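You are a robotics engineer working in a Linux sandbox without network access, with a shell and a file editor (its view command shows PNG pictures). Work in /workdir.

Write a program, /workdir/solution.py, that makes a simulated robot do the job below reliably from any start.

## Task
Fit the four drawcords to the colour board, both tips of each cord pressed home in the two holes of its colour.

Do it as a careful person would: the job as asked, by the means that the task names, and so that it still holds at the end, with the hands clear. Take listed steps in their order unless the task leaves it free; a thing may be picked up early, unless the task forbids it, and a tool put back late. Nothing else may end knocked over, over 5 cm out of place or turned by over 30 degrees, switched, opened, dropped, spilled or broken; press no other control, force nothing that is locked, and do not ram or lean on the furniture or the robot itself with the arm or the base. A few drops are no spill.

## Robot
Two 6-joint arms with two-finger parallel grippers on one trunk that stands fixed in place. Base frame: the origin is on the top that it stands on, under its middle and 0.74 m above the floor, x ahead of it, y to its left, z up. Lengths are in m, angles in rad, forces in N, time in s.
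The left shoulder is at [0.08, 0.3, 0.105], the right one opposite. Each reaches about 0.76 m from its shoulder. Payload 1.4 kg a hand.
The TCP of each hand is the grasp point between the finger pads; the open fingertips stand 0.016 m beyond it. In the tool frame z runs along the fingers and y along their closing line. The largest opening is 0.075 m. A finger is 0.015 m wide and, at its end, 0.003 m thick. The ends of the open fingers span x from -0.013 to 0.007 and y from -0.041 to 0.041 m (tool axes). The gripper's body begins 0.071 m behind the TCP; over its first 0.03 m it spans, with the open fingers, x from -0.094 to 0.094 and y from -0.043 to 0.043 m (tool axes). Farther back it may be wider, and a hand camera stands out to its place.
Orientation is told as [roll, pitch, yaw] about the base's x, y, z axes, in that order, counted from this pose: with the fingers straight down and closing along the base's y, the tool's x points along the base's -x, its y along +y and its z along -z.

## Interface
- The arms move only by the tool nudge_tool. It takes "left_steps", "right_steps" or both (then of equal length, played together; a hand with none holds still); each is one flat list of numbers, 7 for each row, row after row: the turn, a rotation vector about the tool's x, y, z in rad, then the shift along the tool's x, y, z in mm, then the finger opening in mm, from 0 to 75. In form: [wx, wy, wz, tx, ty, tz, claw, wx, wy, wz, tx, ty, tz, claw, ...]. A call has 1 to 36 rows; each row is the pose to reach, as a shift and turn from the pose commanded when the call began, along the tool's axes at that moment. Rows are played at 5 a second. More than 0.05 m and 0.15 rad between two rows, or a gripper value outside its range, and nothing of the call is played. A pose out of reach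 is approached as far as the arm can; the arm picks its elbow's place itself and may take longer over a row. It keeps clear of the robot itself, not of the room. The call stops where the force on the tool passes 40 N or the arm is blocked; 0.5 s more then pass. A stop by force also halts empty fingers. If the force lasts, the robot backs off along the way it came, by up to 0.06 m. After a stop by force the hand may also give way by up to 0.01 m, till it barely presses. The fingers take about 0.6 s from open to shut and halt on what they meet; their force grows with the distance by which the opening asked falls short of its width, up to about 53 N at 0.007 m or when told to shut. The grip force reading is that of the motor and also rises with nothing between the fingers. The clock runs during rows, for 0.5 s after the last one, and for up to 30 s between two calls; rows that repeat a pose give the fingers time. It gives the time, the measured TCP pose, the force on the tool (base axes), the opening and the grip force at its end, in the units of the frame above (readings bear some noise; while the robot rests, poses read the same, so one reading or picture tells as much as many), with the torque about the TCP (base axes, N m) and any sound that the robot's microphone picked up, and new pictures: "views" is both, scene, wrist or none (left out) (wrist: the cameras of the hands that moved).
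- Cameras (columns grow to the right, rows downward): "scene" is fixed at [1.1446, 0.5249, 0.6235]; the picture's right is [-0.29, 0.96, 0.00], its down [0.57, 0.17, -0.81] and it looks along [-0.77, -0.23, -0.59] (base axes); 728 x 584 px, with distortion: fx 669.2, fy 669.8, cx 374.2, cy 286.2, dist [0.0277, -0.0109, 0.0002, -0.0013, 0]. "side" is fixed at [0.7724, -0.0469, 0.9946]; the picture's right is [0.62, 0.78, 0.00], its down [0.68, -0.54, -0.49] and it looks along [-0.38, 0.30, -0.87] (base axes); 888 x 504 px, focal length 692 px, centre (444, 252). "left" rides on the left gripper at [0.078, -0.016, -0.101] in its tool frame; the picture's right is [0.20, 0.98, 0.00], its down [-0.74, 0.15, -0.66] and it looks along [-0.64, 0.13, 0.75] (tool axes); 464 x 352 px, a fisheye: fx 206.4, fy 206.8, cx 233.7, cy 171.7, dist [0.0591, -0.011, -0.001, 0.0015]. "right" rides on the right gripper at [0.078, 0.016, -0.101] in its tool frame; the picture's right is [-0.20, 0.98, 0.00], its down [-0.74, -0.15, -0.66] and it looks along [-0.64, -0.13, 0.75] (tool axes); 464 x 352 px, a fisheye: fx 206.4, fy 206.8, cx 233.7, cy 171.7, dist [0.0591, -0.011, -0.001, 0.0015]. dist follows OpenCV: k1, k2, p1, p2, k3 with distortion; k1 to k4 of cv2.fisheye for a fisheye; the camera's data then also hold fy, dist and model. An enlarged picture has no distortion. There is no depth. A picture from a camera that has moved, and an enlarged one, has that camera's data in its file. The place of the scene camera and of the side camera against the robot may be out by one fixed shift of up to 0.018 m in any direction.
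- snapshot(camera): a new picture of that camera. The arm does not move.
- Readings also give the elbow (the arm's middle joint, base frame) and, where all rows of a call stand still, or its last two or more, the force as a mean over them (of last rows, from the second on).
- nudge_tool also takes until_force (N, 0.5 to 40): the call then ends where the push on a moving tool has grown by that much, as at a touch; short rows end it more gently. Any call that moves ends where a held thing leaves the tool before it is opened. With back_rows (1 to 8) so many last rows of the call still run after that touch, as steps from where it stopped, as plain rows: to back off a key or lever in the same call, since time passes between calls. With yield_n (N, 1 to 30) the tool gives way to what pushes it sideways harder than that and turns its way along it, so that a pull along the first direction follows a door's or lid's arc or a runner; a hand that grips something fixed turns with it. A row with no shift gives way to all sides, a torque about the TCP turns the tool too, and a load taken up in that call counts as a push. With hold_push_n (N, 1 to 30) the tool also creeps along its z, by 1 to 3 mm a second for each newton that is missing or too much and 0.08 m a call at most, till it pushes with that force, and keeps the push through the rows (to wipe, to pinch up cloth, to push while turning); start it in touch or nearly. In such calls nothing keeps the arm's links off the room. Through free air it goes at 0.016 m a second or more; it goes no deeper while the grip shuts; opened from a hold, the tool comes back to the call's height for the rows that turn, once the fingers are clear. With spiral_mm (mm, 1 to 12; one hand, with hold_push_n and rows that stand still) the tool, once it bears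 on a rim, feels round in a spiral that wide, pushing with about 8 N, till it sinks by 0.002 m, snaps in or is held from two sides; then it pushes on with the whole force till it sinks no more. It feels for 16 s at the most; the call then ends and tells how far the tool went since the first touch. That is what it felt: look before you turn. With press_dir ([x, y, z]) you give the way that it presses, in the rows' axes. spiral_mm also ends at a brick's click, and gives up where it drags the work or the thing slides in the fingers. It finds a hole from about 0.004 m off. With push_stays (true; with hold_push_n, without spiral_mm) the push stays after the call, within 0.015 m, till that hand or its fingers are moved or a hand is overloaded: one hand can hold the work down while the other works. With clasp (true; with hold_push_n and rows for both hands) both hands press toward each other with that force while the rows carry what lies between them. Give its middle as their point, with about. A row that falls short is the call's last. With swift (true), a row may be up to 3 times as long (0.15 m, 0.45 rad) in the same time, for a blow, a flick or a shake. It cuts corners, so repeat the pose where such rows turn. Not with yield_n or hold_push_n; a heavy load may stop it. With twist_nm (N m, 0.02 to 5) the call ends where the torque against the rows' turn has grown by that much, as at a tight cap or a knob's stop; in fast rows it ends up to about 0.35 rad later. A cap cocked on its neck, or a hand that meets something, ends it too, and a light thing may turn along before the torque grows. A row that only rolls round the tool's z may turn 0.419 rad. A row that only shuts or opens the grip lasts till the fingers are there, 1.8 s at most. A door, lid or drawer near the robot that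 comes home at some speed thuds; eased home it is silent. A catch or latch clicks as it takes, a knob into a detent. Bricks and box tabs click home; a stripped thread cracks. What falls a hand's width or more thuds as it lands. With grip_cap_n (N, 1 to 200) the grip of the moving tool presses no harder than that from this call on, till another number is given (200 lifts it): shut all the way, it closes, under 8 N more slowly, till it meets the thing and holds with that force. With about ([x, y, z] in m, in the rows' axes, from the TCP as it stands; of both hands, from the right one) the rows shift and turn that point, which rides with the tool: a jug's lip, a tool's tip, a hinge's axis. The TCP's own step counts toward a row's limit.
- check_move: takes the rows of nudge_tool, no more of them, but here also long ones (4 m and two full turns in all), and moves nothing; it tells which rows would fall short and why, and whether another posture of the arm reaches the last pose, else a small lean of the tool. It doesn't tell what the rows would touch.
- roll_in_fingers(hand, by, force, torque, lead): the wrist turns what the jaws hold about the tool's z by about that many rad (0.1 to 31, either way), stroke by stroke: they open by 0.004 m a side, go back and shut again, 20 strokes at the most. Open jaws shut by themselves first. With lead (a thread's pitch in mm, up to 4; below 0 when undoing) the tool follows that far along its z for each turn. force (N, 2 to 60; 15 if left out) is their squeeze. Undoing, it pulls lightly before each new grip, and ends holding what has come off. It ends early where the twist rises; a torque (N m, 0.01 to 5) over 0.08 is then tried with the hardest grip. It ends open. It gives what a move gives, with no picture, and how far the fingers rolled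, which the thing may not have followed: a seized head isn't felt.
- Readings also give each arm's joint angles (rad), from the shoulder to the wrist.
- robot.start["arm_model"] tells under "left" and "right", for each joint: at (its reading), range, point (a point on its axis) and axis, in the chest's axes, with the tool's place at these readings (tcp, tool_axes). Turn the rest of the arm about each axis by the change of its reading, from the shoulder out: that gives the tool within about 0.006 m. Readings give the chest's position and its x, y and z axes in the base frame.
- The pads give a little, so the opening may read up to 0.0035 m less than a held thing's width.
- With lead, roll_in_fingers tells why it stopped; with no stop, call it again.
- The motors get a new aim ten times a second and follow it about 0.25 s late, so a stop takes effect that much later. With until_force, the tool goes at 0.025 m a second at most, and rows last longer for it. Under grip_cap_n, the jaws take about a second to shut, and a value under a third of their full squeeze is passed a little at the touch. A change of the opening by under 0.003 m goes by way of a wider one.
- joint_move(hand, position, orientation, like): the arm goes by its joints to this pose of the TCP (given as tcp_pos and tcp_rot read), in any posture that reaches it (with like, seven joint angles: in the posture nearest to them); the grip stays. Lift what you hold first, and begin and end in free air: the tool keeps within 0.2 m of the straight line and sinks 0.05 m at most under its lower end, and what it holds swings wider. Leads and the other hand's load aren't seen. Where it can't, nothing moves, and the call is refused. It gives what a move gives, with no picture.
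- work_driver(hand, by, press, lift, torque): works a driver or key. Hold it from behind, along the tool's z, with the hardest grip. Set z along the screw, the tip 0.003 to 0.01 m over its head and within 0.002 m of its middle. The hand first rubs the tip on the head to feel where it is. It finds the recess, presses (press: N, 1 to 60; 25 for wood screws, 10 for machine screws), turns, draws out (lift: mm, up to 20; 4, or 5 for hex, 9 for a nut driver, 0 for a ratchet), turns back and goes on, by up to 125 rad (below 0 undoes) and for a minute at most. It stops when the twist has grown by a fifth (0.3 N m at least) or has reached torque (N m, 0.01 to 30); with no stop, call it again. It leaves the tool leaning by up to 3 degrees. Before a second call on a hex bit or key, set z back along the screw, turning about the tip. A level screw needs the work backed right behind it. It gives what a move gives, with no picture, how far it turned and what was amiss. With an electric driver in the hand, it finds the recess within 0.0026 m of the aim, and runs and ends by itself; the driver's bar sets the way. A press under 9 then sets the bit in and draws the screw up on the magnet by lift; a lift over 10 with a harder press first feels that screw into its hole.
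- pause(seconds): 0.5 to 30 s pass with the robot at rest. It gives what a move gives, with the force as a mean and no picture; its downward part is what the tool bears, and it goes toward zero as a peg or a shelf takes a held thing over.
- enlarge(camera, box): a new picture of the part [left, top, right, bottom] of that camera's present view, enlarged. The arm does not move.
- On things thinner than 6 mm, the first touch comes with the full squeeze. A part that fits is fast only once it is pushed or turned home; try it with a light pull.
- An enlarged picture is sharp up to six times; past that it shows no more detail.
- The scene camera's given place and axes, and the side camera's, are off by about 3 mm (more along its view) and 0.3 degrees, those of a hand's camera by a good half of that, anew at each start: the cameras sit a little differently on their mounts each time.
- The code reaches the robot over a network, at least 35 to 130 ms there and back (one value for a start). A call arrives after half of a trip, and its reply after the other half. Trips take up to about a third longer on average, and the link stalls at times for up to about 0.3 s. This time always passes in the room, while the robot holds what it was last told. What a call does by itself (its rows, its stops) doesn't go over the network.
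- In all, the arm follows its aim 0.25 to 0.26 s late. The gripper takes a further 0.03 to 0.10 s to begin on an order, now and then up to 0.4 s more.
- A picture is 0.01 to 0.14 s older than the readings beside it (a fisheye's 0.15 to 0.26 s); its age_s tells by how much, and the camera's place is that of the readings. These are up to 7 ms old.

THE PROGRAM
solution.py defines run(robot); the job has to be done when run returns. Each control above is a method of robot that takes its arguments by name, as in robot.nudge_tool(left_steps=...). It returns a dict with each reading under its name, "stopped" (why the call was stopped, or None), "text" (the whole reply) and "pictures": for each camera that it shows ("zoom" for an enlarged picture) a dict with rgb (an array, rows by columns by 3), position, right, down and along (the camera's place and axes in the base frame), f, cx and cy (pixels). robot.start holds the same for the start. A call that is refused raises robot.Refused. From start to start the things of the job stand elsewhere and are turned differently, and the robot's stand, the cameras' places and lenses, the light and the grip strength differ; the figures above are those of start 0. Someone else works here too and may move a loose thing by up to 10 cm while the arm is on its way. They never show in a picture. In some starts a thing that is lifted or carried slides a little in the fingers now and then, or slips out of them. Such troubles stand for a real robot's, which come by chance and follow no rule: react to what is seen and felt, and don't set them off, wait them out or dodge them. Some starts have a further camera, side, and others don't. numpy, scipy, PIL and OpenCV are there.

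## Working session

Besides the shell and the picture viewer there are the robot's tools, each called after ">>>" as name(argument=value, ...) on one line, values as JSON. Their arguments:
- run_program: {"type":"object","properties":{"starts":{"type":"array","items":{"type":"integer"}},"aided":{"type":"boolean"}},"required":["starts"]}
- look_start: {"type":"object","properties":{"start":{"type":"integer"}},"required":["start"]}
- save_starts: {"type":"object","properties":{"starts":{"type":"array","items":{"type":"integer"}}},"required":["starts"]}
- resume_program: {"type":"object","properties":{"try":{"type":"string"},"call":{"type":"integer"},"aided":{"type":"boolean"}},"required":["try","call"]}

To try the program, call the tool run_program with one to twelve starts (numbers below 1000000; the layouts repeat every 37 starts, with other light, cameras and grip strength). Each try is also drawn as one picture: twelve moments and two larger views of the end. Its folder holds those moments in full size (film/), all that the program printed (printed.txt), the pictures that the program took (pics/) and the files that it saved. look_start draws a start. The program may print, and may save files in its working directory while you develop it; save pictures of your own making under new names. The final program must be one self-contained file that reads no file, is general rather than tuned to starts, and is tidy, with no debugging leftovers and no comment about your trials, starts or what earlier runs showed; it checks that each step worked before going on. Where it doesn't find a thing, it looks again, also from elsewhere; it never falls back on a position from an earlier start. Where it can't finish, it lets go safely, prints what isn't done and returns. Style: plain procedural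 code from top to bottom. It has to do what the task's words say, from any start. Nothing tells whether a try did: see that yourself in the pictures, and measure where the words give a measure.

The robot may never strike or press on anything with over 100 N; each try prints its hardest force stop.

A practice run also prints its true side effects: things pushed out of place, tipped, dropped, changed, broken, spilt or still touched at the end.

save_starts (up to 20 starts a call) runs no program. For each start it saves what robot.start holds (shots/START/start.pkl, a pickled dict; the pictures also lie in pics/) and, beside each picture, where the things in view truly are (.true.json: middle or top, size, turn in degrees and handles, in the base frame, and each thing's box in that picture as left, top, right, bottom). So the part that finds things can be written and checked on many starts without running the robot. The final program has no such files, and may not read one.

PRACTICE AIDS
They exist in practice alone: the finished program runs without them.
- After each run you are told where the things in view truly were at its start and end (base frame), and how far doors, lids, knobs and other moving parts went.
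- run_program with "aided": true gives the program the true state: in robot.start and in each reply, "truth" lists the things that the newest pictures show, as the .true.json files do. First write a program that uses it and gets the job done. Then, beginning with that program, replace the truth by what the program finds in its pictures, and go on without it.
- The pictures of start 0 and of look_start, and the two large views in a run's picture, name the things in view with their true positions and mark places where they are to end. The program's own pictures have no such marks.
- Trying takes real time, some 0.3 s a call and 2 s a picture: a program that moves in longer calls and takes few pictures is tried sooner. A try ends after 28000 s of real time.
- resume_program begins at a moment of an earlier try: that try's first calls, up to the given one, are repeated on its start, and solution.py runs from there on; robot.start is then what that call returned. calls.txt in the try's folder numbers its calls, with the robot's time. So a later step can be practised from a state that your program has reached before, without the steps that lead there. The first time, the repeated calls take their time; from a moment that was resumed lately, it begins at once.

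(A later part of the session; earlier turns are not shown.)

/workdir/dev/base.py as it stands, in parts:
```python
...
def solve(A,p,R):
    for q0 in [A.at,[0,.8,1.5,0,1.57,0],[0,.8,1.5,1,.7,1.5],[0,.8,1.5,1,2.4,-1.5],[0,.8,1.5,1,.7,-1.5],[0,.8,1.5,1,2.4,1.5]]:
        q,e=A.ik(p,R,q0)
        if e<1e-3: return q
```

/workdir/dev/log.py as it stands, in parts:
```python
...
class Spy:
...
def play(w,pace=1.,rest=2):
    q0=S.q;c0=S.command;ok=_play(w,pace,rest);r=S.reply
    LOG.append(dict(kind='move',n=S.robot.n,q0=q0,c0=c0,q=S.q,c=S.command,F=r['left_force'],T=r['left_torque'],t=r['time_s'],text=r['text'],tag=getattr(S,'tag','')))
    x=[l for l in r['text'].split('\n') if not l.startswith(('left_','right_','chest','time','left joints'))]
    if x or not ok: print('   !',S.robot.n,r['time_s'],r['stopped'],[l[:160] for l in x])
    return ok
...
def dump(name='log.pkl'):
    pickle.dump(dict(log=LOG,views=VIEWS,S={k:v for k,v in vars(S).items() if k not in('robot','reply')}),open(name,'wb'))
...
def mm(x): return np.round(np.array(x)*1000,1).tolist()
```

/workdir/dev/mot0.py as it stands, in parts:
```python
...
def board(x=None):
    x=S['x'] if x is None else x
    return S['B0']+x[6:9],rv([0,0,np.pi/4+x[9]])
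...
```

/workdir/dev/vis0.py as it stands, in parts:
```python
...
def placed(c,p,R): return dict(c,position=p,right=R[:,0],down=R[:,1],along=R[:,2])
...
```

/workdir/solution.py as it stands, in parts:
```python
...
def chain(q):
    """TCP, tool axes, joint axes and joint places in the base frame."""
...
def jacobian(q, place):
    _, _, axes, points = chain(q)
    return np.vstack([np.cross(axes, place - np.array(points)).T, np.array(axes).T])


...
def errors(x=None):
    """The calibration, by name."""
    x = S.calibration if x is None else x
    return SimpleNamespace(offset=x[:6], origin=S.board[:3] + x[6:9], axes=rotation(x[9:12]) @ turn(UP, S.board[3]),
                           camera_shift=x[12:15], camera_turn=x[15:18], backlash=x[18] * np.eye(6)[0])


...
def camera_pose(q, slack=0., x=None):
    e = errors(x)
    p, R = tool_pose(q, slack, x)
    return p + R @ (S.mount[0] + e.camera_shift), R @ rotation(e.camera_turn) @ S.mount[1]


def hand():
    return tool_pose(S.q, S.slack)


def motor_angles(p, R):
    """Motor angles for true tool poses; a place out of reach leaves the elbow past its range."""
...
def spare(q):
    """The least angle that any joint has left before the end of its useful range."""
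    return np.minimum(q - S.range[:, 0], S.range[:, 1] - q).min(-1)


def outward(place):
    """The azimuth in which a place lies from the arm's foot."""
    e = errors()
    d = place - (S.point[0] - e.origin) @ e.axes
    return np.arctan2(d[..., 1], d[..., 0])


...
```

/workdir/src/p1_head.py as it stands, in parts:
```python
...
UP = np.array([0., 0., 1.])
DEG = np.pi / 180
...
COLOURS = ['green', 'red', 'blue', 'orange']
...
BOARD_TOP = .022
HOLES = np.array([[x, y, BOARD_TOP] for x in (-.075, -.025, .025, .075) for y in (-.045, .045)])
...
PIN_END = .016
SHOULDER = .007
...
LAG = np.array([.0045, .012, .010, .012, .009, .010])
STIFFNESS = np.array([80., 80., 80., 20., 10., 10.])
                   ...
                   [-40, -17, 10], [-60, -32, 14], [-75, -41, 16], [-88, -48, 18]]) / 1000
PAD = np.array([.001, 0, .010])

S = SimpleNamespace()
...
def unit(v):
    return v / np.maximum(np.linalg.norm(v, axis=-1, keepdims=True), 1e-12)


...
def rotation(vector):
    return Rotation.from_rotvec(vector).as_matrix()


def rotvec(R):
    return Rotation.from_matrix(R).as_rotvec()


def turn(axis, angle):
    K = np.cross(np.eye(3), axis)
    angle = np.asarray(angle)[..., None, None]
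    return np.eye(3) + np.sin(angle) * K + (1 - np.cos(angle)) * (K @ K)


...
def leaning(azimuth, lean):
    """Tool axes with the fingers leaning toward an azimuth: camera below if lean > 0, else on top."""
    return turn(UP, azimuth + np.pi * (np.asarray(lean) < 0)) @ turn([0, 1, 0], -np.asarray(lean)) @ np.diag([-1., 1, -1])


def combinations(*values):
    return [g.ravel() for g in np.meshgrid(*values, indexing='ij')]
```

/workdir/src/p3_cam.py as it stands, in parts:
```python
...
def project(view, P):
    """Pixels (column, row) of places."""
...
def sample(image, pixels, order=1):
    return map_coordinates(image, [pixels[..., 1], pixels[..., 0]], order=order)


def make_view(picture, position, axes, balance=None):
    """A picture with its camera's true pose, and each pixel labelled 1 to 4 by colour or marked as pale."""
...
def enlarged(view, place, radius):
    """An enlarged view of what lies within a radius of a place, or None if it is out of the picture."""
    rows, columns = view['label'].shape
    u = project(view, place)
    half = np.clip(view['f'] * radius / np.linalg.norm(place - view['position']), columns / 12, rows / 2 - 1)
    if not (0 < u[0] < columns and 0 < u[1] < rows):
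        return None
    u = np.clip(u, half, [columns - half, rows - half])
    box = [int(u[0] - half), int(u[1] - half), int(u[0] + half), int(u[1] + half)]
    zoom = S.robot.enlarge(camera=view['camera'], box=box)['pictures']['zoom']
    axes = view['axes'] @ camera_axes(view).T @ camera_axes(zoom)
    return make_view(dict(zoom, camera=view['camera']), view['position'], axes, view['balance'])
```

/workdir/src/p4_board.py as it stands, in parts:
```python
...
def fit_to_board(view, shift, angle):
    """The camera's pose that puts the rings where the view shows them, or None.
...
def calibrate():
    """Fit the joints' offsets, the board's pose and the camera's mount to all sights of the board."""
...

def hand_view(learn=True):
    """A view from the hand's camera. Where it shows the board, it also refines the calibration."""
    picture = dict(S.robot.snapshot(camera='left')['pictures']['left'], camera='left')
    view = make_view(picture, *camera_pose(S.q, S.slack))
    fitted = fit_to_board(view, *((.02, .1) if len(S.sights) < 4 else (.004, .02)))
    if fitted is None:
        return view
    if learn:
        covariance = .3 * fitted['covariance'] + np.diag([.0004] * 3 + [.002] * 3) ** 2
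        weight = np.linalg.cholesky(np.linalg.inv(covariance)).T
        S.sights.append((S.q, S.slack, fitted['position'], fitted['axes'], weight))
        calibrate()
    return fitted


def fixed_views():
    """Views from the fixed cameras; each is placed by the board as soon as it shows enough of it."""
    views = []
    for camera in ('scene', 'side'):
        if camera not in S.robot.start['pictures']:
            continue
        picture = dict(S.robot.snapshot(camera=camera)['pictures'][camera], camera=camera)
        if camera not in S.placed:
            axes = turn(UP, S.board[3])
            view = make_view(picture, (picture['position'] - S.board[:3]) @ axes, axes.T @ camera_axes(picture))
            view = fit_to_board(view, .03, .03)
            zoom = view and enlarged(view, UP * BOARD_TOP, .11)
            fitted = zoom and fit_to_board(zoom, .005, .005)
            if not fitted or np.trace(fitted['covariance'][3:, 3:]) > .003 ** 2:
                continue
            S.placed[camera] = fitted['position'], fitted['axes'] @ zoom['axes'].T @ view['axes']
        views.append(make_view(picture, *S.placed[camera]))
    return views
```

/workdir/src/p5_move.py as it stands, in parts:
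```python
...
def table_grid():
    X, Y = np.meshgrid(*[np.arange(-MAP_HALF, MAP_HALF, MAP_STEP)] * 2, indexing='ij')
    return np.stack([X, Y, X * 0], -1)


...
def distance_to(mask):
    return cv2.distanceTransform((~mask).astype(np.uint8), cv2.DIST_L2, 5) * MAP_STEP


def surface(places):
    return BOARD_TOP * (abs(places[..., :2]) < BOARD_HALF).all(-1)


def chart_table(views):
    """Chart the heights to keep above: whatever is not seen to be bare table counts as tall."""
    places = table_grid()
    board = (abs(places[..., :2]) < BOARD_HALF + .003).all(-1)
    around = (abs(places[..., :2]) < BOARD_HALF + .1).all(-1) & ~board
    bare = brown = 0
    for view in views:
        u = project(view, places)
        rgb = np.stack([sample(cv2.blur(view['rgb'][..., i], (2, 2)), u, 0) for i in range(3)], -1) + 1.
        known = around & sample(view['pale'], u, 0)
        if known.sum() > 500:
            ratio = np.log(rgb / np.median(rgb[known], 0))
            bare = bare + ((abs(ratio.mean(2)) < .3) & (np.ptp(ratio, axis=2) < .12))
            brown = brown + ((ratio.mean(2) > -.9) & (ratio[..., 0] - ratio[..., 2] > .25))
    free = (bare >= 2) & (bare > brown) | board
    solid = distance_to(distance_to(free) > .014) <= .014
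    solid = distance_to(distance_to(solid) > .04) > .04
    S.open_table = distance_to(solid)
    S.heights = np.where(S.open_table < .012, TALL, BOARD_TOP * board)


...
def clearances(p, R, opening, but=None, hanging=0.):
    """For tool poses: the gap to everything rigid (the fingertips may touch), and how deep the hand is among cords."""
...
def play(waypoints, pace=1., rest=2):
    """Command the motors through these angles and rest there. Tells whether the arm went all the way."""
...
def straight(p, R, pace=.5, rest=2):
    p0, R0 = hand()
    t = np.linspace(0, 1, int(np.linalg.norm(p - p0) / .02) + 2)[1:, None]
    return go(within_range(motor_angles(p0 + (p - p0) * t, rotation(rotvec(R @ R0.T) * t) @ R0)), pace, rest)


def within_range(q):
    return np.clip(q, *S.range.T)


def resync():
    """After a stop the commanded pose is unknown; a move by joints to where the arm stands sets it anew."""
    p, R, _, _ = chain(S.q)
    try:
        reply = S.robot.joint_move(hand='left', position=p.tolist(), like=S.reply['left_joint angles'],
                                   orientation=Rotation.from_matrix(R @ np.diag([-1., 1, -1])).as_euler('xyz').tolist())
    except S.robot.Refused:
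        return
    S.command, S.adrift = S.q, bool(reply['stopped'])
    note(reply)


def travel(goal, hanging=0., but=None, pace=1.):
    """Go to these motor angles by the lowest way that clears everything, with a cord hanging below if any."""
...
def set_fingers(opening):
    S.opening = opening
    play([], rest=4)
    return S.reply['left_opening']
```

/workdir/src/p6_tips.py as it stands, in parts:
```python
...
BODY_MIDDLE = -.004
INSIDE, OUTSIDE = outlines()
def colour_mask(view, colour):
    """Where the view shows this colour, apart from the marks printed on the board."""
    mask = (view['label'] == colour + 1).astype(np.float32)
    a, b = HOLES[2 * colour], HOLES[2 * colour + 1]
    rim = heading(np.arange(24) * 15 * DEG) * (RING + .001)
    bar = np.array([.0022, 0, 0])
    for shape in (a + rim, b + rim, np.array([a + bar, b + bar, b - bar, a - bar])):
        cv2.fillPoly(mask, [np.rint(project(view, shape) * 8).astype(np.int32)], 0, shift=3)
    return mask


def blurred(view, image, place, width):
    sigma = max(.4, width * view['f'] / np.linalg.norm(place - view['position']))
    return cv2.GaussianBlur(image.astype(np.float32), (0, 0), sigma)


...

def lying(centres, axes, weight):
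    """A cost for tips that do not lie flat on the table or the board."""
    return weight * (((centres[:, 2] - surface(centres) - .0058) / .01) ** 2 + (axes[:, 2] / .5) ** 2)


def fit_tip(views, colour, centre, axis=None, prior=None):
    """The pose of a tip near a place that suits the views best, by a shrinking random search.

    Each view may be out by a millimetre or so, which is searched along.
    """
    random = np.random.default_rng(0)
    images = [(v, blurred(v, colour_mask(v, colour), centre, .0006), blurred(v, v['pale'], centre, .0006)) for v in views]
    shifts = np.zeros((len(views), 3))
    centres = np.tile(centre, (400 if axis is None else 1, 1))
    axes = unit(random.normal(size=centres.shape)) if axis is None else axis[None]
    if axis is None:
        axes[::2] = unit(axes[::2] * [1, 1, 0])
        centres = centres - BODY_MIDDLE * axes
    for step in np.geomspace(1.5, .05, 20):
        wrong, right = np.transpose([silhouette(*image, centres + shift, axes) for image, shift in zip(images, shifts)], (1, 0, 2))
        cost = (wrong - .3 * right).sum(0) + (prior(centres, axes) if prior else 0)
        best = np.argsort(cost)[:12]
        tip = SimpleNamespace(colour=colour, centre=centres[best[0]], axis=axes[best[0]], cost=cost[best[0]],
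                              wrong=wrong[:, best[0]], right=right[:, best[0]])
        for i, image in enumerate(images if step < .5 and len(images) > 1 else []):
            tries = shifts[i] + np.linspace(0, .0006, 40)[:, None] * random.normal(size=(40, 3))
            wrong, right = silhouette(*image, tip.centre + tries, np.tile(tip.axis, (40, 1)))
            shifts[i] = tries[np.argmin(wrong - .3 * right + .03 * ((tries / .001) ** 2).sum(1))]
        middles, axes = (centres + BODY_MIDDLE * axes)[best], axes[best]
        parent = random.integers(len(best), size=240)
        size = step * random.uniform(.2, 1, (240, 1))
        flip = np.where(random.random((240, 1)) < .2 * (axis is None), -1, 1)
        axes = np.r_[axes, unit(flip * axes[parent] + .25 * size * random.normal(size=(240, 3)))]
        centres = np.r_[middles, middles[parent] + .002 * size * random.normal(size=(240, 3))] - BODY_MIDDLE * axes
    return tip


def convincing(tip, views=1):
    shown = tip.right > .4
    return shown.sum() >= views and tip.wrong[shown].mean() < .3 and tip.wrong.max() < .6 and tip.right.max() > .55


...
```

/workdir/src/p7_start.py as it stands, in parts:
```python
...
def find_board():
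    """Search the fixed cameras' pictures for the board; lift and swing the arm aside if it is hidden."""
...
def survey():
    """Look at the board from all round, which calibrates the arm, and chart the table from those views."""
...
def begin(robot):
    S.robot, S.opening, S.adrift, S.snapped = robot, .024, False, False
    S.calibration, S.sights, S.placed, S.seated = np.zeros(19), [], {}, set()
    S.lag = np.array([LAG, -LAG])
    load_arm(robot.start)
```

View /workdir/viz/m1.png

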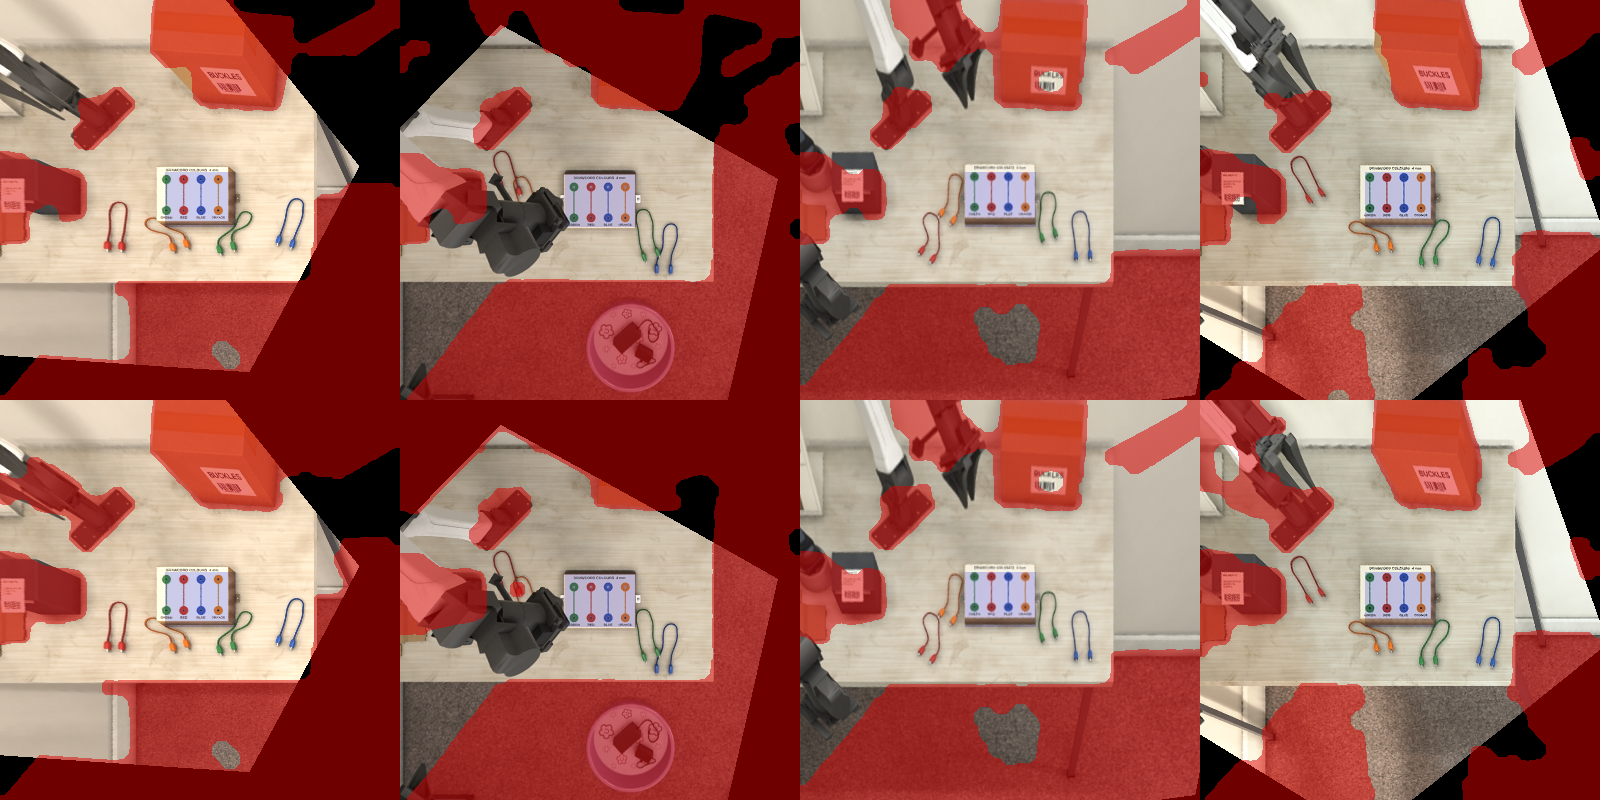

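```bash
cd /workdir; python - <<'E'
s=open('src/p5_move.py').read()
s=s.replace("brown = brown + ((ratio.mean(2) > -.9) & (ratio[..., 0] - ratio[..., 2] > .25))","brown = brown + ((ratio.mean(2) > -.9) & (ratio[..., 0] - ratio[..., 2] > .25) & (sample(view['label'], u, 0) == 0))")
s=s.replace("solid = distance_to(distance_to(free) > .014) <= .014","solid = distance_to(distance_to(free) > .022) <= .022")
s=s.replace("    S.open_table = distance_to(solid)\n","    S.open_table = distance_to(solid) - distance_to(~solid)\n")
open('src/p5_move.py','w').write(s)

s=open('src/p4_board.py').read()
a=s.index("def hand_view");b=s.index("def fixed_views")
s=s[:a]+'''def hand_view():
    """A view from the hand's camera. Where it shows the board, it refines the calibration and S.error.

    S.error is how far the TCP truly lies from where the calibration puts it in this posture.
    """
    picture = dict(S.robot.snapshot(camera='left')['pictures']['left'], camera='left')
    view = make_view(picture, *camera_pose(S.q, S.slack))
    fitted = fit_to_board(view, *((.02, .1) if len(S.sights) < 4 else (.004, .02)))
    S.error = np.zeros(3)
    if fitted is None:
        return dict(view, doubt=.002)
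    covariance = fitted['covariance']
    weight = np.linalg.cholesky(np.linalg.inv(.3 * covariance + np.diag([.0004] * 3 + [.002] * 3) ** 2)).T
    S.sights.append((S.q, S.slack, fitted['position'], fitted['axes'], weight))
    calibrate()
    position, axes = camera_pose(S.q, S.slack)
    model = np.diag([.001] * 3 + [.003] * 3) ** 2
    x = model @ np.linalg.solve(model + covariance, np.r_[fitted['position'] - position, rotvec(fitted['axes'] @ axes.T)])
    S.error = x[:3] + np.cross(x[3:], hand()[0] - position)
    return dict(view, position=position + x[:3], axes=rotation(x[3:]) @ axes, doubt=.0005)


'''+s[b:]
s=s.replace("views.append(make_view(picture, *S.placed[camera]))","views.append(make_view(dict(picture, doubt=.0005), *S.placed[camera]))")
open('src/p4_board.py','w').write(s)

s=open('src/p3_cam.py').read()
s=s.replace("""    return make_view(dict(zoom, camera=view['camera']), view['position'], axes, view['balance'])""",
"""    doubt = view.get('doubt', 0) + .005 * max(np.linalg.norm(place) - .1, 0) * (2 if view['camera'] == 'left' else .6)
    return make_view(dict(zoom, camera=view['camera'], doubt=doubt), view['position'], axes, view['balance'])""")
open('src/p3_cam.py','w').write(s)

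s=open('src/p6_tips.py').read()
s=s.replace("    Each view may be out by a millimetre or so, which is searched along.","    Each view may be out by about its 'doubt'; that shift is searched for as well.")
s=s.replace("""            tries = shifts[i] + np.linspace(0, .0006, 40)[:, None] * random.normal(size=(40, 3))""","""            doubt = views[i]['doubt']
            tries = shifts[i] + np.linspace(0, .7 * doubt, 40)[:, None] * random.normal(size=(40, 3))""")
s=s.replace("((tries / .001) ** 2)","((tries / doubt) ** 2)").replace("if step < .5 and len(images) > 1","if step < .8 and len(images) > 1")
s=s.replace("wrong=wrong[:, best[0]], right=right[:, best[0]])","wrong=wrong[:, best[0]], right=right[:, best[0]], views=views, shifts=shifts)")
a=s.index("def lying");b=s.index("def fit_tip")
s=s[:a]+'''def resting(centres, axes):
    """A cost for tips that float or sink in, and a slight one for any that do not lie flat."""
    flat = np.sqrt(np.maximum(1 - axes[:, 2] ** 2, 0))
    gaps = [centres[:, 2] + along * axes[:, 2] - radius * flat - surface(centres + along * axes)
            for along, radius in ((PIN_END - .001, .002), (SHOULDER, .006), (-.008, .006), (-.016, .0036))]
    gap = np.min(gaps, 0)
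    return .1 * np.log1p((gap / np.where(gap < 0, .001, .003)) ** 2) + .02 * np.log1p((axes[:, 2] / .15) ** 2)


def near_to(centre, axis, shift=.003, angle=.15):
    """A cost for tips that are far from a given pose."""
    return lambda centres, axes: .03 * (np.log1p((((centres - centre) / shift) ** 2).sum(1)) + (((axes - axis) / angle) ** 2).sum(1))


'''+s[b:]
a=s.index("def convincing")
s=s[:a]+'''def convincing(tip):
    shown = tip.right > .4
    return tip.right.max() > .55 and tip.wrong[shown].mean() < .3 and tip.wrong.max() < .6


def seen_in_depth(tip):
    """Whether two views show the tip from directions far enough apart to fix its pose."""
    sights = np.array([unit(v['position'] - tip.centre) for v, right in zip(tip.views, tip.right) if right > .5])
    return len(sights) > 1 and (sights @ sights.T).min() < np.cos(25 * DEG)


def find_tips(views, colour, places):
    """Loose tips of a colour whose bodies lie at or near some of these places, the clearest first."""
    for k in S.seated:
        places = places[np.linalg.norm(places - HOLES[k] - UP * .012, axis=1) > .013]
    middle, score, tips = np.median(places, 0), 0, []
    for view in views:
        own = colour_mask(view, colour)
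        blobs = blurred(view, own - .3 * view['pale'], middle, .003) - .6 * blurred(view, own, middle, .011)
        score = score + sample(blobs, project(view, places))
    places, score = places[score > .25], score[score > .25]
    for _ in range(6):
        if not len(score):
            break
        place = places[score.argmax()]
        tip = fit_tip(views, colour, place, prior=resting)
        if convincing(tip) and all(np.linalg.norm(tip.centre - t.centre) > .011 for t in tips):
            tips.append(tip)
        keep = np.linalg.norm(places - place, axis=1) > .016
        places, score = places[keep], score[keep]
    return sorted(tips, key=lambda t: t.cost)


'''
s=s.replace('''    """Where the view shows this colour, apart from the marks printed on the board."""''','''    """Where the view shows this colour, apart from the marks printed on the board and the tips seated in it."""''')
s=s.replace('''    for shape in (a + rim, b + rim, np.array([a + bar, b + bar, b - bar, a - bar])):
        cv2.fillPoly(mask, [np.rint(project(view, shape) * 8).astype(np.int32)], 0, shift=3)
''','''    shapes = [a + rim, b + rim, np.array([a + bar, b + bar, b - bar, a - bar])]
    shapes += [np.r_[HOLES[k] + rim / 2, HOLES[k] + rim * .45 + UP * .023] for k in S.seated if k // 2 == colour]
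    for shape in shapes:
        cv2.fillPoly(mask, [cv2.convexHull(np.rint(project(view, shape) * 8).astype(np.int32))], 0, shift=3)
''')
open('src/p6_tips.py','w').write(s)
s=open('src/p7_start.py').read()
s=s.replace("S.lag = np.array([LAG, -LAG])","S.lag, S.error = np.array([LAG, -LAG]), np.zeros(3)")
open('src/p7_start.py','w').write(s)
E
cat > src/p8_task.py <<'E'
# ---------------------------------------------------------------- looking for a cord

def close_views(place, radius):
    """Enlarged views of a place from the fixed cameras and, if it is near, from the hand's."""
    views = fixed_views() + [v for v in [hand_view()] if np.linalg.norm(v['position'] - place) < .33]
    return [zoom for zoom in (enlarged(view, place, radius) for view in views) if zoom]


def viewpoint(place, earlier=()):
    """Motor angles from which the hand's camera looks down on a place, from a side not yet used."""
    azimuth, lean, distance = combinations(np.arange(-90, 91, 15) * DEG, np.r_[-60:-25:10, 0:35:10] * DEG, [.22, .27, .32])
    R = leaning(outward(place) + azimuth, lean)
    sight = R @ unit(np.array([-.45, .1, .89]))
    p = place - sight * distance[:, None] - R @ S.mount[0]
    q = motor_angles(p, R)
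    rigid, among = clearances(p, R, S.opening)
    cost = 10 * (spare(q) < .04) + 10 * (rigid < .04) + 60 * among + 3 * distance + sight[:, 2] + .1 * abs(q - S.q).sum(1)
    for position in earlier:
        cost += 3 * np.maximum(sight @ unit(place - position) - .8, 0) / .2
    return within_range(q[cost.argmin()])


def stand_back(swing=0.):
    """Draw the arm up and back, out of the cameras' way."""
    out = outward(np.zeros(3))
    travel(within_range(motor_angles(turn(UP, out) @ [-.13, swing, .23], leaning(out + 3 * swing, 25 * DEG))))


def examine(colour, place):
    """The loose tips of a colour round a place, looked at from more sides until their poses are sure."""
    span = np.arange(-.054, .055, .003)
    places = np.stack(combinations(span + place[0], span + place[1], np.arange(.006, .07, .003)), 1)
    places = places[abs(places[:, 2] - surface(places) - .017) < .015]
    views, eyes, tips = [], [], []
    for look in range(4):
        if look:
            travel(viewpoint(place, eyes))
        views = [v for v in views if v['camera'] == 'left'] + close_views(place, .06)
        eyes = [v['position'] for v in views if v['camera'] == 'left']
        tips = find_tips(views, colour, places) if views else []
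        D_tips('examine', views, tips)  #D
        sure = [t for t in tips if seen_in_depth(t) or (t.centre[2] < .009 and abs(t.axis[2]) < .2 and loose_ends(colour) == 2)]
        if sure or (look and not tips):
            return sure
    return tips


def loose_ends(colour):
    return 2 - len(S.seated & {2 * colour, 2 * colour + 1})


def locate(colour):
    """The loose tips of a cord. Looks by the board if one end is in, then with the fixed cameras, then all round."""
    if loose_ends(colour) == 1:
        hole = next(k for k in S.seated if k // 2 == colour)
        tips = examine(colour, HOLES[hole] * [1, .4, 1] + UP * .01)
        if tips:
            return tips
    table = table_grid()[S.open_table > -.03]
    table[:, 2] = surface(table) + .006
    out = outward(np.zeros(3))
    rounds = [('back', 0), ('back', .13), ('back', -.13)]
    rounds += [('over', turn(UP, out) @ [*xy, 0]) for xy in ((0, 0), (-.1, -.2), (.15, -.1), (.22, .1), (0, .2), (-.15, -.05))]
    for how, where in rounds:
        if how == 'back':
            stand_back(where)
            found = [tip for view in fixed_views() for tip in find_tips([view], colour, table)]
        else:
            travel(viewpoint(where))
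            found = find_tips([hand_view()], colour, table[np.linalg.norm(table - where, axis=1) < .18])
        found.sort(key=lambda tip: tip.cost)
        D_tips('rough', [], found)  #D
        for _ in range(2):
            group = [tip for tip in found if np.linalg.norm(tip.centre - found[0].centre) < .07]
            tips = examine(colour, np.mean([tip.centre for tip in group], 0)) if group else []
            if tips:
                return tips[:loose_ends(colour)]
            found = [tip for tip in found if not any(tip is other for other in group)]
    return []


# ---------------------------------------------------------------- gripping

def grips(centre, axis, radius, slants, standing=False):
    """Reachable, clear tool poses that take a round thing between the pads, with a cost for each.

    slants bounds the angle from the fingers to the thing's axis; it is positive where the axis runs
    off to the side away from the camera.
    """
    azimuth, lean, tilt = combinations(np.arctan2(axis[1], axis[0]) + np.arange(0, 360, 10) * DEG,
                                       np.arange(-50, 51, 5) * DEG, np.arange(-30, 31, 10) * DEG)
    R = turn(UP, azimuth) @ turn([1, 0, 0], tilt) @ turn([0, 1, 0], -lean) @ np.diag([-1., 1, -1])
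    local = axis @ R
    slant, skew = np.arctan2(-local[:, 0], local[:, 2]), abs(np.arcsin(local[:, 1]))
    keep = (slant > slants[0]) & (slant < slants[1]) & (skew < (22 if standing else 11) * DEG)
    R, slant, skew, tilt = R[keep], slant[keep], skew[keep], tilt[keep]
    p = grip_place(centre, axis, radius, R, slant)
    back = -R[:, :, 2] if standing else UP + 0 * p
    room = np.minimum(spare(motor_angles(p, R)), spare(motor_angles(p + .035 * back, R)))
    cost = 6 * skew ** 2 + (.3 if standing else 3) * tilt ** 2 + np.maximum(.2 - room, 0)
    return SimpleNamespace(p=p, R=R, back=back, slant=slant, cost=np.where(room > .03, cost, np.inf))


def grip_place(centre, axis, radius, R, slant):
    """The TCP that puts the pads on the back of a tip's straight part, or on a cord, the fingertips just off the ground."""
    along = np.interp(slant, [34 * DEG, 39 * DEG, 55 * DEG, 70 * DEG], [-.006, -.0085, -.0085, -.003]) * (radius > .003)
    p = centre + along[:, None] * axis - R @ PAD
    corners = p[:, None] + np.array([[x, y, .016] for x in (-.005, .007) for y in (-radius, radius)]) @ R.transpose(0, 2, 1)
    return p + UP * np.clip(surface(centre) + .0005 - corners[..., 2].min(1), 0, .012)[:, None]


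def weigh_room(options, colour):
    """Add to the costs of grips what stands in their way."""
    ok = np.isfinite(options.cost)
    for distance in (0, .018, .035) if ok.any() else ():
        rigid, among = clearances(options.p[ok] + distance * options.back[ok], options.R[ok], OPEN, colour)
        options.cost[ok] += np.where(rigid > .0015, 30 * np.maximum(.005 - rigid, 0) + 5 * among, np.inf)
    return options


def pick_option(options, tip):
    i = options.cost.argmin()
    return SimpleNamespace(tip=tip, **{name: values[i] for name, values in vars(options).items()})


def fitting_grip(tips):
    """The best grip from which one of these tips can go straight into a hole, or None."""
    found = []
    for tip in tips:
        options = weigh_room(grips(tip.centre, tip.axis, .006, (17 * DEG, 44 * DEG), tip.axis[2] < -.5), tip.colour)
        options.cost += 4 * (options.slant - 32 * DEG) ** 2
        if np.isfinite(options.cost).any():
            found.append(pick_option(options, tip))
    return min(found, key=lambda grip: grip.cost, default=None)


def take(grip, radius=.006):
    """Go to a grip, look once more, and close the fingers. Gives the thing's middle and axis in tool axes, or None."""
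    tip, R = grip.tip, grip.R
    S.opening = OPEN
    if not travel(motor_angles(grip.p + .035 * grip.back, R), but=tip.colour if tip.axis[2] < -.5 else None):
        return None
    centre, axis = tip.centre, tip.axis
    if radius > .003:
        stay = near_to(centre, axis)
        views = close_views(centre, .03)
        again = views and fit_tip(views, tip.colour, centre, axis, lambda c, a: stay(c, a) + resting(c, a))
        D_tips('again', views, [again] if views else [])  #D
        if not views or not convincing(again) or np.linalg.norm(again.centre - centre) > .012 or again.axis @ axis < .96:
            return None
        centre, axis = again.centre + again.shifts[-1] * (views[-1]['camera'] == 'left') - S.error, again.axis
    p = grip_place(centre, axis, radius, R[None], np.array([grip.slant]))[0]
    low = centre[2] - surface(centre) < .009
    straight(p + .014 * grip.back, R)
    straight(p - UP * .004 * low, R, .25)
    D_state('down', p)  #D
    width = set_fingers(0)
    D_state('shut', p)  #D
    if abs(width - 2 * radius + .001) > .0024:
        let_go(grip.back)
        return None
    held, R = hand()
    if low:
        held[2] = p[2]
    axis = unit(axis @ R * [1, 0, 1])
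    return SimpleNamespace(colour=tip.colour, centre=(centre - held) @ R * [1, 0, 1], axis=axis, width=width)


def still_held(held):
    return abs(S.reply['left_opening'] - held.width) < .002


def let_go(back):
    """Ease off, open the fingers a little and draw them away."""
    play([S.q + S.lag.mean(0)], .5)
    set_fingers(OPEN)
    p, R = hand()
    straight(p + .06 * back, R)


# ---------------------------------------------------------------- fitting a tip

def seating_pose(held, hole, azimuth=None):
    """The tool's axes and azimuth for pressing a held tip into a hole, or None. Stays near an azimuth if given."""
    slant = np.arctan2(-held.axis[0], held.axis[2])
    azimuths, slack = combinations(np.arange(-180, 180, 5) * DEG, np.array([0, 1.5, 3, 5]) * DEG)
    R = leaning(azimuths, slack - slant)
    p = HOLES[hole] - UP * (PIN_END - SHOULDER) - R @ (held.centre + PIN_END * held.axis)
    room = np.minimum(spare(motor_angles(p, R)), spare(motor_angles(p + UP * .06, R)) + .03)
    rigid, among = clearances(p, R, OPEN, hole // 2)
    cost = 100 * np.maximum(.004 - rigid, 0) + 10 * among + 2 * slack + 20 * slack ** 2 + np.maximum(.25 - room, 0)
    if azimuth is not None:
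        cost += .3 * (1 - np.cos(azimuths - azimuth))
    cost[(room < .03) | (rigid < -.003)] = np.inf
    i = cost.argmin()
    return SimpleNamespace(R=R[i], azimuth=azimuths[i], cost=cost[i], hole=hole) if np.isfinite(cost[i]) else None


def look_in_hand(held):
    """Measure how the tip sits in the fingers now. Tells whether it is there."""
    p, R = hand()
    views = close_views(p + R @ held.centre, .03)
    p, R = hand()
    p = p + S.error
    stay = near_to(p + R @ held.centre, R @ held.axis, .003, .1)
    tip = fit_tip(views, held.colour, p + R @ held.centre, R @ held.axis,
                  lambda c, a: stay(c, a) + .03 * (((c - p) @ R[:, 1] / .0012) ** 2 + (a @ R[:, 1] / .03) ** 2))
    D_tips('in hand', views, [tip], (held, p, R))  #D
    if tip.right.max() < .2 or tip.wrong.max() > .45:
        return False
    held.centre, held.axis = (tip.centre - p) @ R, tip.axis @ R
    return True


def pin_place(held):
    p, R = hand()
    return p + S.error + R @ (held.centre + PIN_END * held.axis)


def bring_pin(held, place, R, pace=.4):
    return straight(place - S.error - R @ (held.centre + PIN_END * held.axis), R, pace)


def press_home(held, hole, R):
    """Set the pin over the hole, feel it in, and press till it snaps."""
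    for height in (.015, .007, .004, .003, .003, .003):
        bring_pin(held, HOLES[hole] + UP * height, R)
        hand_view()
        D_pin('aim', held, hole)  #D
        if height < .005 and np.linalg.norm((pin_place(held) - HOLES[hole])[:2]) < .001:
            break
    tip = held.centre + PIN_END * held.axis
    lag = S.command - S.q
    home = motor_angles(HOLES[hole] - UP * (PIN_END - SHOULDER) - S.error - R @ tip, R)
    p, axes, _, _ = chain(home + errors().offset)
    per_newton = -jacobian(home + errors().offset, p + axes @ tip)[2] / STIFFNESS
    S.snapped = False
    for force in (2, 7, 13, 19, 25):
        if not play([home + lag + force * per_newton], .15):
            break
        depth = BOARD_TOP - pin_place(held)[2]
        D_pin(f'press {force}', held, hole)  #D
        if S.snapped or (force > 2 and depth < .002):
            break
    return S.snapped


def fit_held(held, hole, azimuth):
    """Carry a held tip to its hole and seat it there."""
    second = loose_ends(held.colour) == 1
    for attempt in range(3):
        pose = seating_pose(held, hole, azimuth)
        if pose is None:
            return False
        beside = HOLES[hole] * [1, .45, 1] + UP * (.03 if second or attempt else .07)
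        if attempt:
            bring_pin(held, pin_place(held) * [1, 1, 0] + UP * (BOARD_TOP + .02), hand()[1])
        goal = within_range(motor_angles(beside - pose.R @ (held.centre + PIN_END * held.axis), pose.R))
        travel(goal, 0 if second or attempt else .07, held.colour, .7)
        if not still_held(held) or not look_in_hand(held):
            return False
        azimuth = pose.azimuth
        pose = seating_pose(held, hole, azimuth)
        if pose is None:
            return False
        D_say('seating', hole, round(pose.azimuth / DEG), round(pose.cost, 2))  #D
        bring_pin(held, beside * [1, 1, 0] + UP * (BOARD_TOP + .02), pose.R)
        if press_home(held, hole, pose.R):
            return True
        play([S.q + S.lag.mean(0)], .5)
    return False


def fit_one(grip, tips):
    """Pick up a tip and seat it in a free hole of its colour."""
    colour = grip.tip.colour
    held = take(grip)
    if held is None:
        return
    p, R = hand()
    free = [k for k in (2 * colour, 2 * colour + 1) if k not in S.seated]
    azimuth = None
    if len(free) == 2:
        side = sum((tip.centre - grip.tip.centre) @ R[:, 1] for tip in tips)
        poses = [pose for pose in (seating_pose(held, k) for k in free) if pose]
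        poses.sort(key=lambda pose: pose.cost + .3 * np.sign(side * pose.R[1, 1] * HOLES[pose.hole, 1]))
        free = [pose.hole for pose in poses] or free
        straight(p + UP * .1, R, .7, 0)
    else:
        azimuth = np.arctan2(R[1, 2], R[0, 2])
        straight(p + UP * .025, R, .7, 0)
    seated = fit_held(held, free[0], azimuth)
    D_say('seated', seated, free[0])  #D
    if seated:
        S.seated.add(free[0])
    let_go(-hand()[1][:, 2])


E
sed -i 's/^PAD = np.array(\[.001, 0, .010\])/PAD = np.array([.001, 0, .010])\nOPEN = .024/' src/p1_head.py
cat >> dev/log.py <<'E'
PANELS=[]
def crop(v,im,P,r=.022,n=260):
    u=project(v,P);h=r*v['f']/np.linalg.norm(P-v['position']);M=np.array([[n/2/h,0,n/2-u[0]*n/2/h],[0,n/2/h,n/2-u[1]*n/2/h]])
    return cv2.warpAffine(im,M,(n,n)),M
def panel(v,t,sh,txt,n=200,r=.03):
    im,M=crop(v,v['rgb'],t.centre,r,n);c=t.centre+sh
    mid=c+BODY_MIDDLE*t.axis;s=unit(mid-v['position']);ac=unit(np.cross(s,t.axis));pl=np.stack([np.cross(ac,s),ac]);sl=int(round(np.arccos(min(1,abs(s@t.axis)))/DEG))
    for u in project(v,mid+(INSIDE[sl]+OUTSIDE[sl])/2@pl): cv2.circle(im,tuple(np.rint(M@np.r_[u,1]).astype(int)),1,(255,255,0),-1)
    cv2.circle(im,tuple(np.rint(M@np.r_[project(v,c+PIN_END*t.axis),1]).astype(int)),2,(255,0,255),-1)
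    cv2.putText(im,txt,(2,12),0,.42,(0,0,0),3);cv2.putText(im,txt,(2,12),0,.42,(255,255,255),1)
    return im[:,:,::-1].copy()
def D_say(*a): print(f"[{S.robot.n} {S.reply['time_s']:.0f}s]",*a)
def D_tips(tag,views,tips,extra=None):
    out=[]
    for t in tips[:3]:
        out.append(f"{COLOURS[t.colour][0]}{mm(t.centre)} az{np.arctan2(t.axis[1],t.axis[0])/DEG:.0f} tilt{np.arccos(-t.axis[2])/DEG:.0f} w{np.round(t.wrong,2)} r{np.round(t.right,2)}"+(f" sh{mm(t.shifts[-1])}" if tag in('again','in hand') else ''))
    if extra:
        h,p,R=extra;t=tips[0];a=t.axis@R;out.append(f"was {mm(h.centre)} {np.arctan2(-h.axis[0],h.axis[2])/DEG:.0f} now {mm((t.centre-p)@R)} {np.arctan2(-a[0],a[2])/DEG:.0f} {np.arcsin(a[1])/DEG:.0f}")
    D_say(tag,len(tips),' | '.join(out))
    for v in views: keep(v,tag)
    for t in tips[:2]:
        for v,sh in zip(views,t.shifts): PANELS.append(panel(v,t,sh,f"{S.robot.n} {tag} {v['camera']}"))
def D_state(tag,p): D_say(tag,mm(hand()[0]-p),'F',S.reply['left_force'],'open',S.reply['left_opening'])
def D_pin(tag,held,hole): D_say(tag,mm(pin_place(held)-HOLES[hole]),'err',mm(S.error),'F',S.reply['left_force'],'open',S.reply['left_opening'])
def D_shot(tag,P=(0,0,.06),r=.16,cams=('scene','side')):
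    for v in fixed_views():
        if v['camera'] in cams:
            z=enlarged(v,np.array(P),r)
            if z: im,_=crop(z,z['rgb'],np.array(P),r,400);cv2.putText(im,f"{S.robot.n} {tag}",(2,14),0,.5,(0,0,0),1);SHOTS.append(im[:,:,::-1].copy())
SHOTS=[]
def sheet(ims,cols,name,per):
    for k in range(0,len(ims),per):
        x=ims[k:k+per];x=x+[x[0]*0]*(-len(x)%cols);cv2.imwrite(f'{name}{k//per}.jpg',np.vstack([np.hstack(x[i:i+cols]) for i in range(0,len(x),cols)]))
def finish():
    sheet(PANELS,9,'fits',63);sheet(SHOTS,4,'shots',16)
    for v in VIEWS: v['rgb']=cv2.imencode('.jpg',v['rgb'],[1,97,cv2.IMWRITE_JPEG_SAMPLING_FACTOR,cv2.IMWRITE_JPEG_SAMPLING_FACTOR_444])[1]
    dump()
E
cat > dev/e8.py <<'E'
def run(robot):
    try:
        begin(Spy(robot));print(find_board(),survey())
        for colour in (1,0):
            for i in range(3):
                if not loose_ends(colour): break
                tips=locate(colour);grip=fitting_grip(tips)
                if grip is None: print('no grip');break
                D_say('grip',round(grip.slant/DEG),round(grip.cost,2),np.round(grip.R[:,2],2))
                fit_one(grip,tips);D_shot('after')
    finally: finish()
E
cat src/p[1-8]*.py dev/log.py dev/e8.py > solution.py; python -m pyflakes solution.py 2>/dev/null | head
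```

```text
(no output)
```

>>> run_program(starts=[0], aided=true)

```text
start 0: the program ran to its end; ended at 181 s after 196 calls; force stops 0; side effects: none; picture: runs/014_start0/film.png
truly, at the start (base frame, m): green drawcord middle [0.575, 0.359, 0.003]; green cord tip middle [0.593, 0.276, 0.006], turned 60.0 degrees; green cord tip middle [0.614, 0.313, 0.006], turned 60.0 degrees; red drawcord middle [0.31, 0.123, 0.003]; red cord tip middle [0.349, 0.049, 0.006], turned 43.0 degrees; red cord tip middle [0.38, 0.077, 0.006], turned 43.0 degrees; blue drawcord middle [0.674, 0.5, 0.003]; blue cord tip middle [0.695, 0.419, 0.006], turned 29.0 degrees; blue cord tip middle [0.732, 0.44, 0.006], turned 29.0 degrees; orange drawcord middle [0.426, 0.201, 0.003]; orange cord tip middle [0.49, 0.183, 0.006], turned 60.0 degrees; orange cord tip middle [0.511, 0.219, 0.006], turned 60.0 degrees; mailer right front ear middle [0.107, -0.21, 0.002], turned to -0.0 degrees (shut 90.0, open 0.0); label middle [0.168, 0.023, 0.075], turned 45.0 degrees; label feeder middle [0.141, 0.05, 0.038], turned 45.0 degrees; mailer right inner wall middle [0.098, -0.1, 0.002], turned to 0.0 degrees (shut 90.0, open 0.0)
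truly, at the end (base frame, m): green drawcord middle [0.575, 0.359, 0.003]; green cord tip middle [0.593, 0.276, 0.006], turned 60.0 degrees; green cord tip middle [0.614, 0.313, 0.006], turned 60.0 degrees; red drawcord middle [0.396, 0.309, 0.084]; red cord tip middle [0.36, 0.252, 0.012], turned -26.0 degrees; red cord tip middle [0.451, 0.291, 0.029], turned -25.0 degrees; blue drawcord middle [0.674, 0.5, 0.003]; blue cord tip middle [0.695, 0.419, 0.006], turned 29.0 degrees; blue cord tip middle [0.732, 0.44, 0.006], turned 29.0 degrees; orange drawcord middle [0.426, 0.201, 0.003]; orange cord tip middle [0.49, 0.183, 0.006], turned 60.0 degrees; orange cord tip middle [0.511, 0.219, 0.006], turned 60.0 degrees; mailer right front ear middle [0.107, -0.21, 0.002], turned to -0.0 degrees (shut 90.0, open 0.0); label middle [0.168, 0.023, 0.075], turned 45.0 degrees; label feeder middle [0.141, 0.05, 0.038], turned 45.0 degrees; mailer right inner wall middle [0.098, -0.1, 0.002], turned to 0.0 degrees (shut 90.0, open 0.0)
truly, parts that move: mailer right front ear turns from 90 (shut) to 0 (open) degrees: -0 at the start, -0 to -0 on the way, -0 at the end; mailer right inner wall turns from 90 (shut) to 0 (open) degrees: 0 at the start, 0 to 0 on the way, 0 at the end; mailer right wall top turns from 90 (shut) to 0 (open) degrees: 0 at the start, 0 to 0 on the way, 0 at the end; mailer front wall turns from 90 (shut) to 0 (open) degrees: 0 at the start, 0 to 0 on the way, 0 at the end

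[109 107s] aim [0.4, 1.4, 10.4] err [0.9, 0.6, 0.3] F [-1.7, -1.1, 5.2] open 0.011
[111 108s] aim [0.9, 1.4, 10.4] err [0.2, -0.2, 0.5] F [-0.4, -1.3, 5.7] open 0.011
[113 110s] aim [1.4, 1.2, 10.3] err [-0.5, -0.5, 0.2] F [-0.9, -2.0, 5.3] open 0.011
[114 112s] press 2 [0.6, 0.9, 9.1] err [-0.5, -0.5, 0.2] F [-3.3, -3.6, 13.7] open 0.011
[115 114s] press 7 [0.4, 1.0, 8.0] err [-0.5, -0.5, 0.2] F [-4.4, -3.6, 17.8] open 0.011
[116 116s] seated False 2
[126 126s] rough 5 r[-72.7, -61.0, 28.2] az-143 tilt89 w[0.1] r[0.86] | r[-142.7, -2.1, 6.2] az-123 tilt90 w[0.13] r[0.91] | r[-72.4, -59.9, 28.3] az-139 tilt89 w[0.11] r[0.78]
[131 126s] examine 3 r[-72.4, -60.5, 28.2] az-140 tilt91 w[0.1  0.14] r[0.94 0.87] | r[-124.4, -8.9, 19.2] az-144 tilt78 w[0.11 0.15] r[0.94 0.96] | r[-114.2, -13.7, 27.4] az-129 tilt87 w[0.12 0.48] r[0.91 0.48]
[131 126s] grip 41 0.28 [-0.49 -0.59 -0.64]
[138 132s] again 1 r[-72.2, -60.6, 28.2] az-140 tilt89 w[0.07 0.14 0.05] r[0.78 0.88 0.75] sh[0.1, -0.0, -0.0]
[140 136s] down [0.9, -0.5, -0.9] F [0.7, 2.1, 6.1] open 0.0239
[141 138s] shut [0.7, -0.7, -1.2] F [1.1, 1.5, 5.5] open 0.0109
[149 145s] in hand 1 r[-25.7, -22.3, 107.5] az-158 tilt3 w[0.13 0.03 0.23] r[0.69 0.16 0.41] sh[0.1, -0.6, 0.1] | was [-1.8, -0.0, 18.5] 39 now [-2.4, 1.5, 18.6] 42 -0
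[149 145s] seating 2 20 0.0
[152 150s] aim [0.0, 2.5, 11.3] err [-0.3, -0.2, -0.3] F [-2.6, 2.4, 0.3] open 0.0109
[154 151s] aim [0.1, 0.7, 5.0] err [-0.0, 0.4, -0.5] F [0.5, 0.0, 1.4] open 0.0109
[156 152s] aim [0.1, 0.9, 2.4] err [0.1, 0.5, -0.1] F [2.7, -2.0, -1.5] open 0.0109
[157 154s] press 2 [0.2, 0.5, -1.1] err [0.1, 0.5, -0.1] F [-2.1, 0.7, 2.5] open 0.0109
[158 156s] press 7 [-0.9, 0.1, -4.8] err [0.1, 0.5, -0.1] F [0.4, -0.7, 6.8] open 0.0109
   ! 159 158.4 None ['heard: snap']
[159 158s] press 13 [-1.1, 1.3, -10.0] err [0.1, 0.5, -0.1] F [2.2, -0.7, 10.8] open 0.0109
[159 158s] seated True 2
[172 164s] examine 0 
[179 171s] examine 0 
[182 175s] rough 2 r[-118.7, -4.6, 6.4] az-123 tilt88 w[0.26] r[0.92] | r[-149.4, 54.2, 6.3] az122 tilt89 w[0.28] r[0.68]
[188 175s] examine 1 r[-116.9, -7.8, 12.9] az-145 tilt45 w[0.47 0.1  0.08] r[0.48 0.93 0.98]
no grip
[191 179s] rough 4 g[64.0, -154.9, 6.0] az-74 tilt90 w[0.16] r[0.8] | g[64.7, -154.3, 7.1] az-67 tilt98 w[0.18] r[0.81] | g[104.8, -144.1, 6.2] az-74 tilt91 w[0.21] r[0.84]
[196 179s] examine 2 g[105.0, -144.4, 6.0] az-76 tilt90 w[0.17 0.14] r[0.87 0.85] | g[64.6, -155.1, 5.9] az-76 tilt90 w[0.16 0.15] r[0.87 0.82]
no grip
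```

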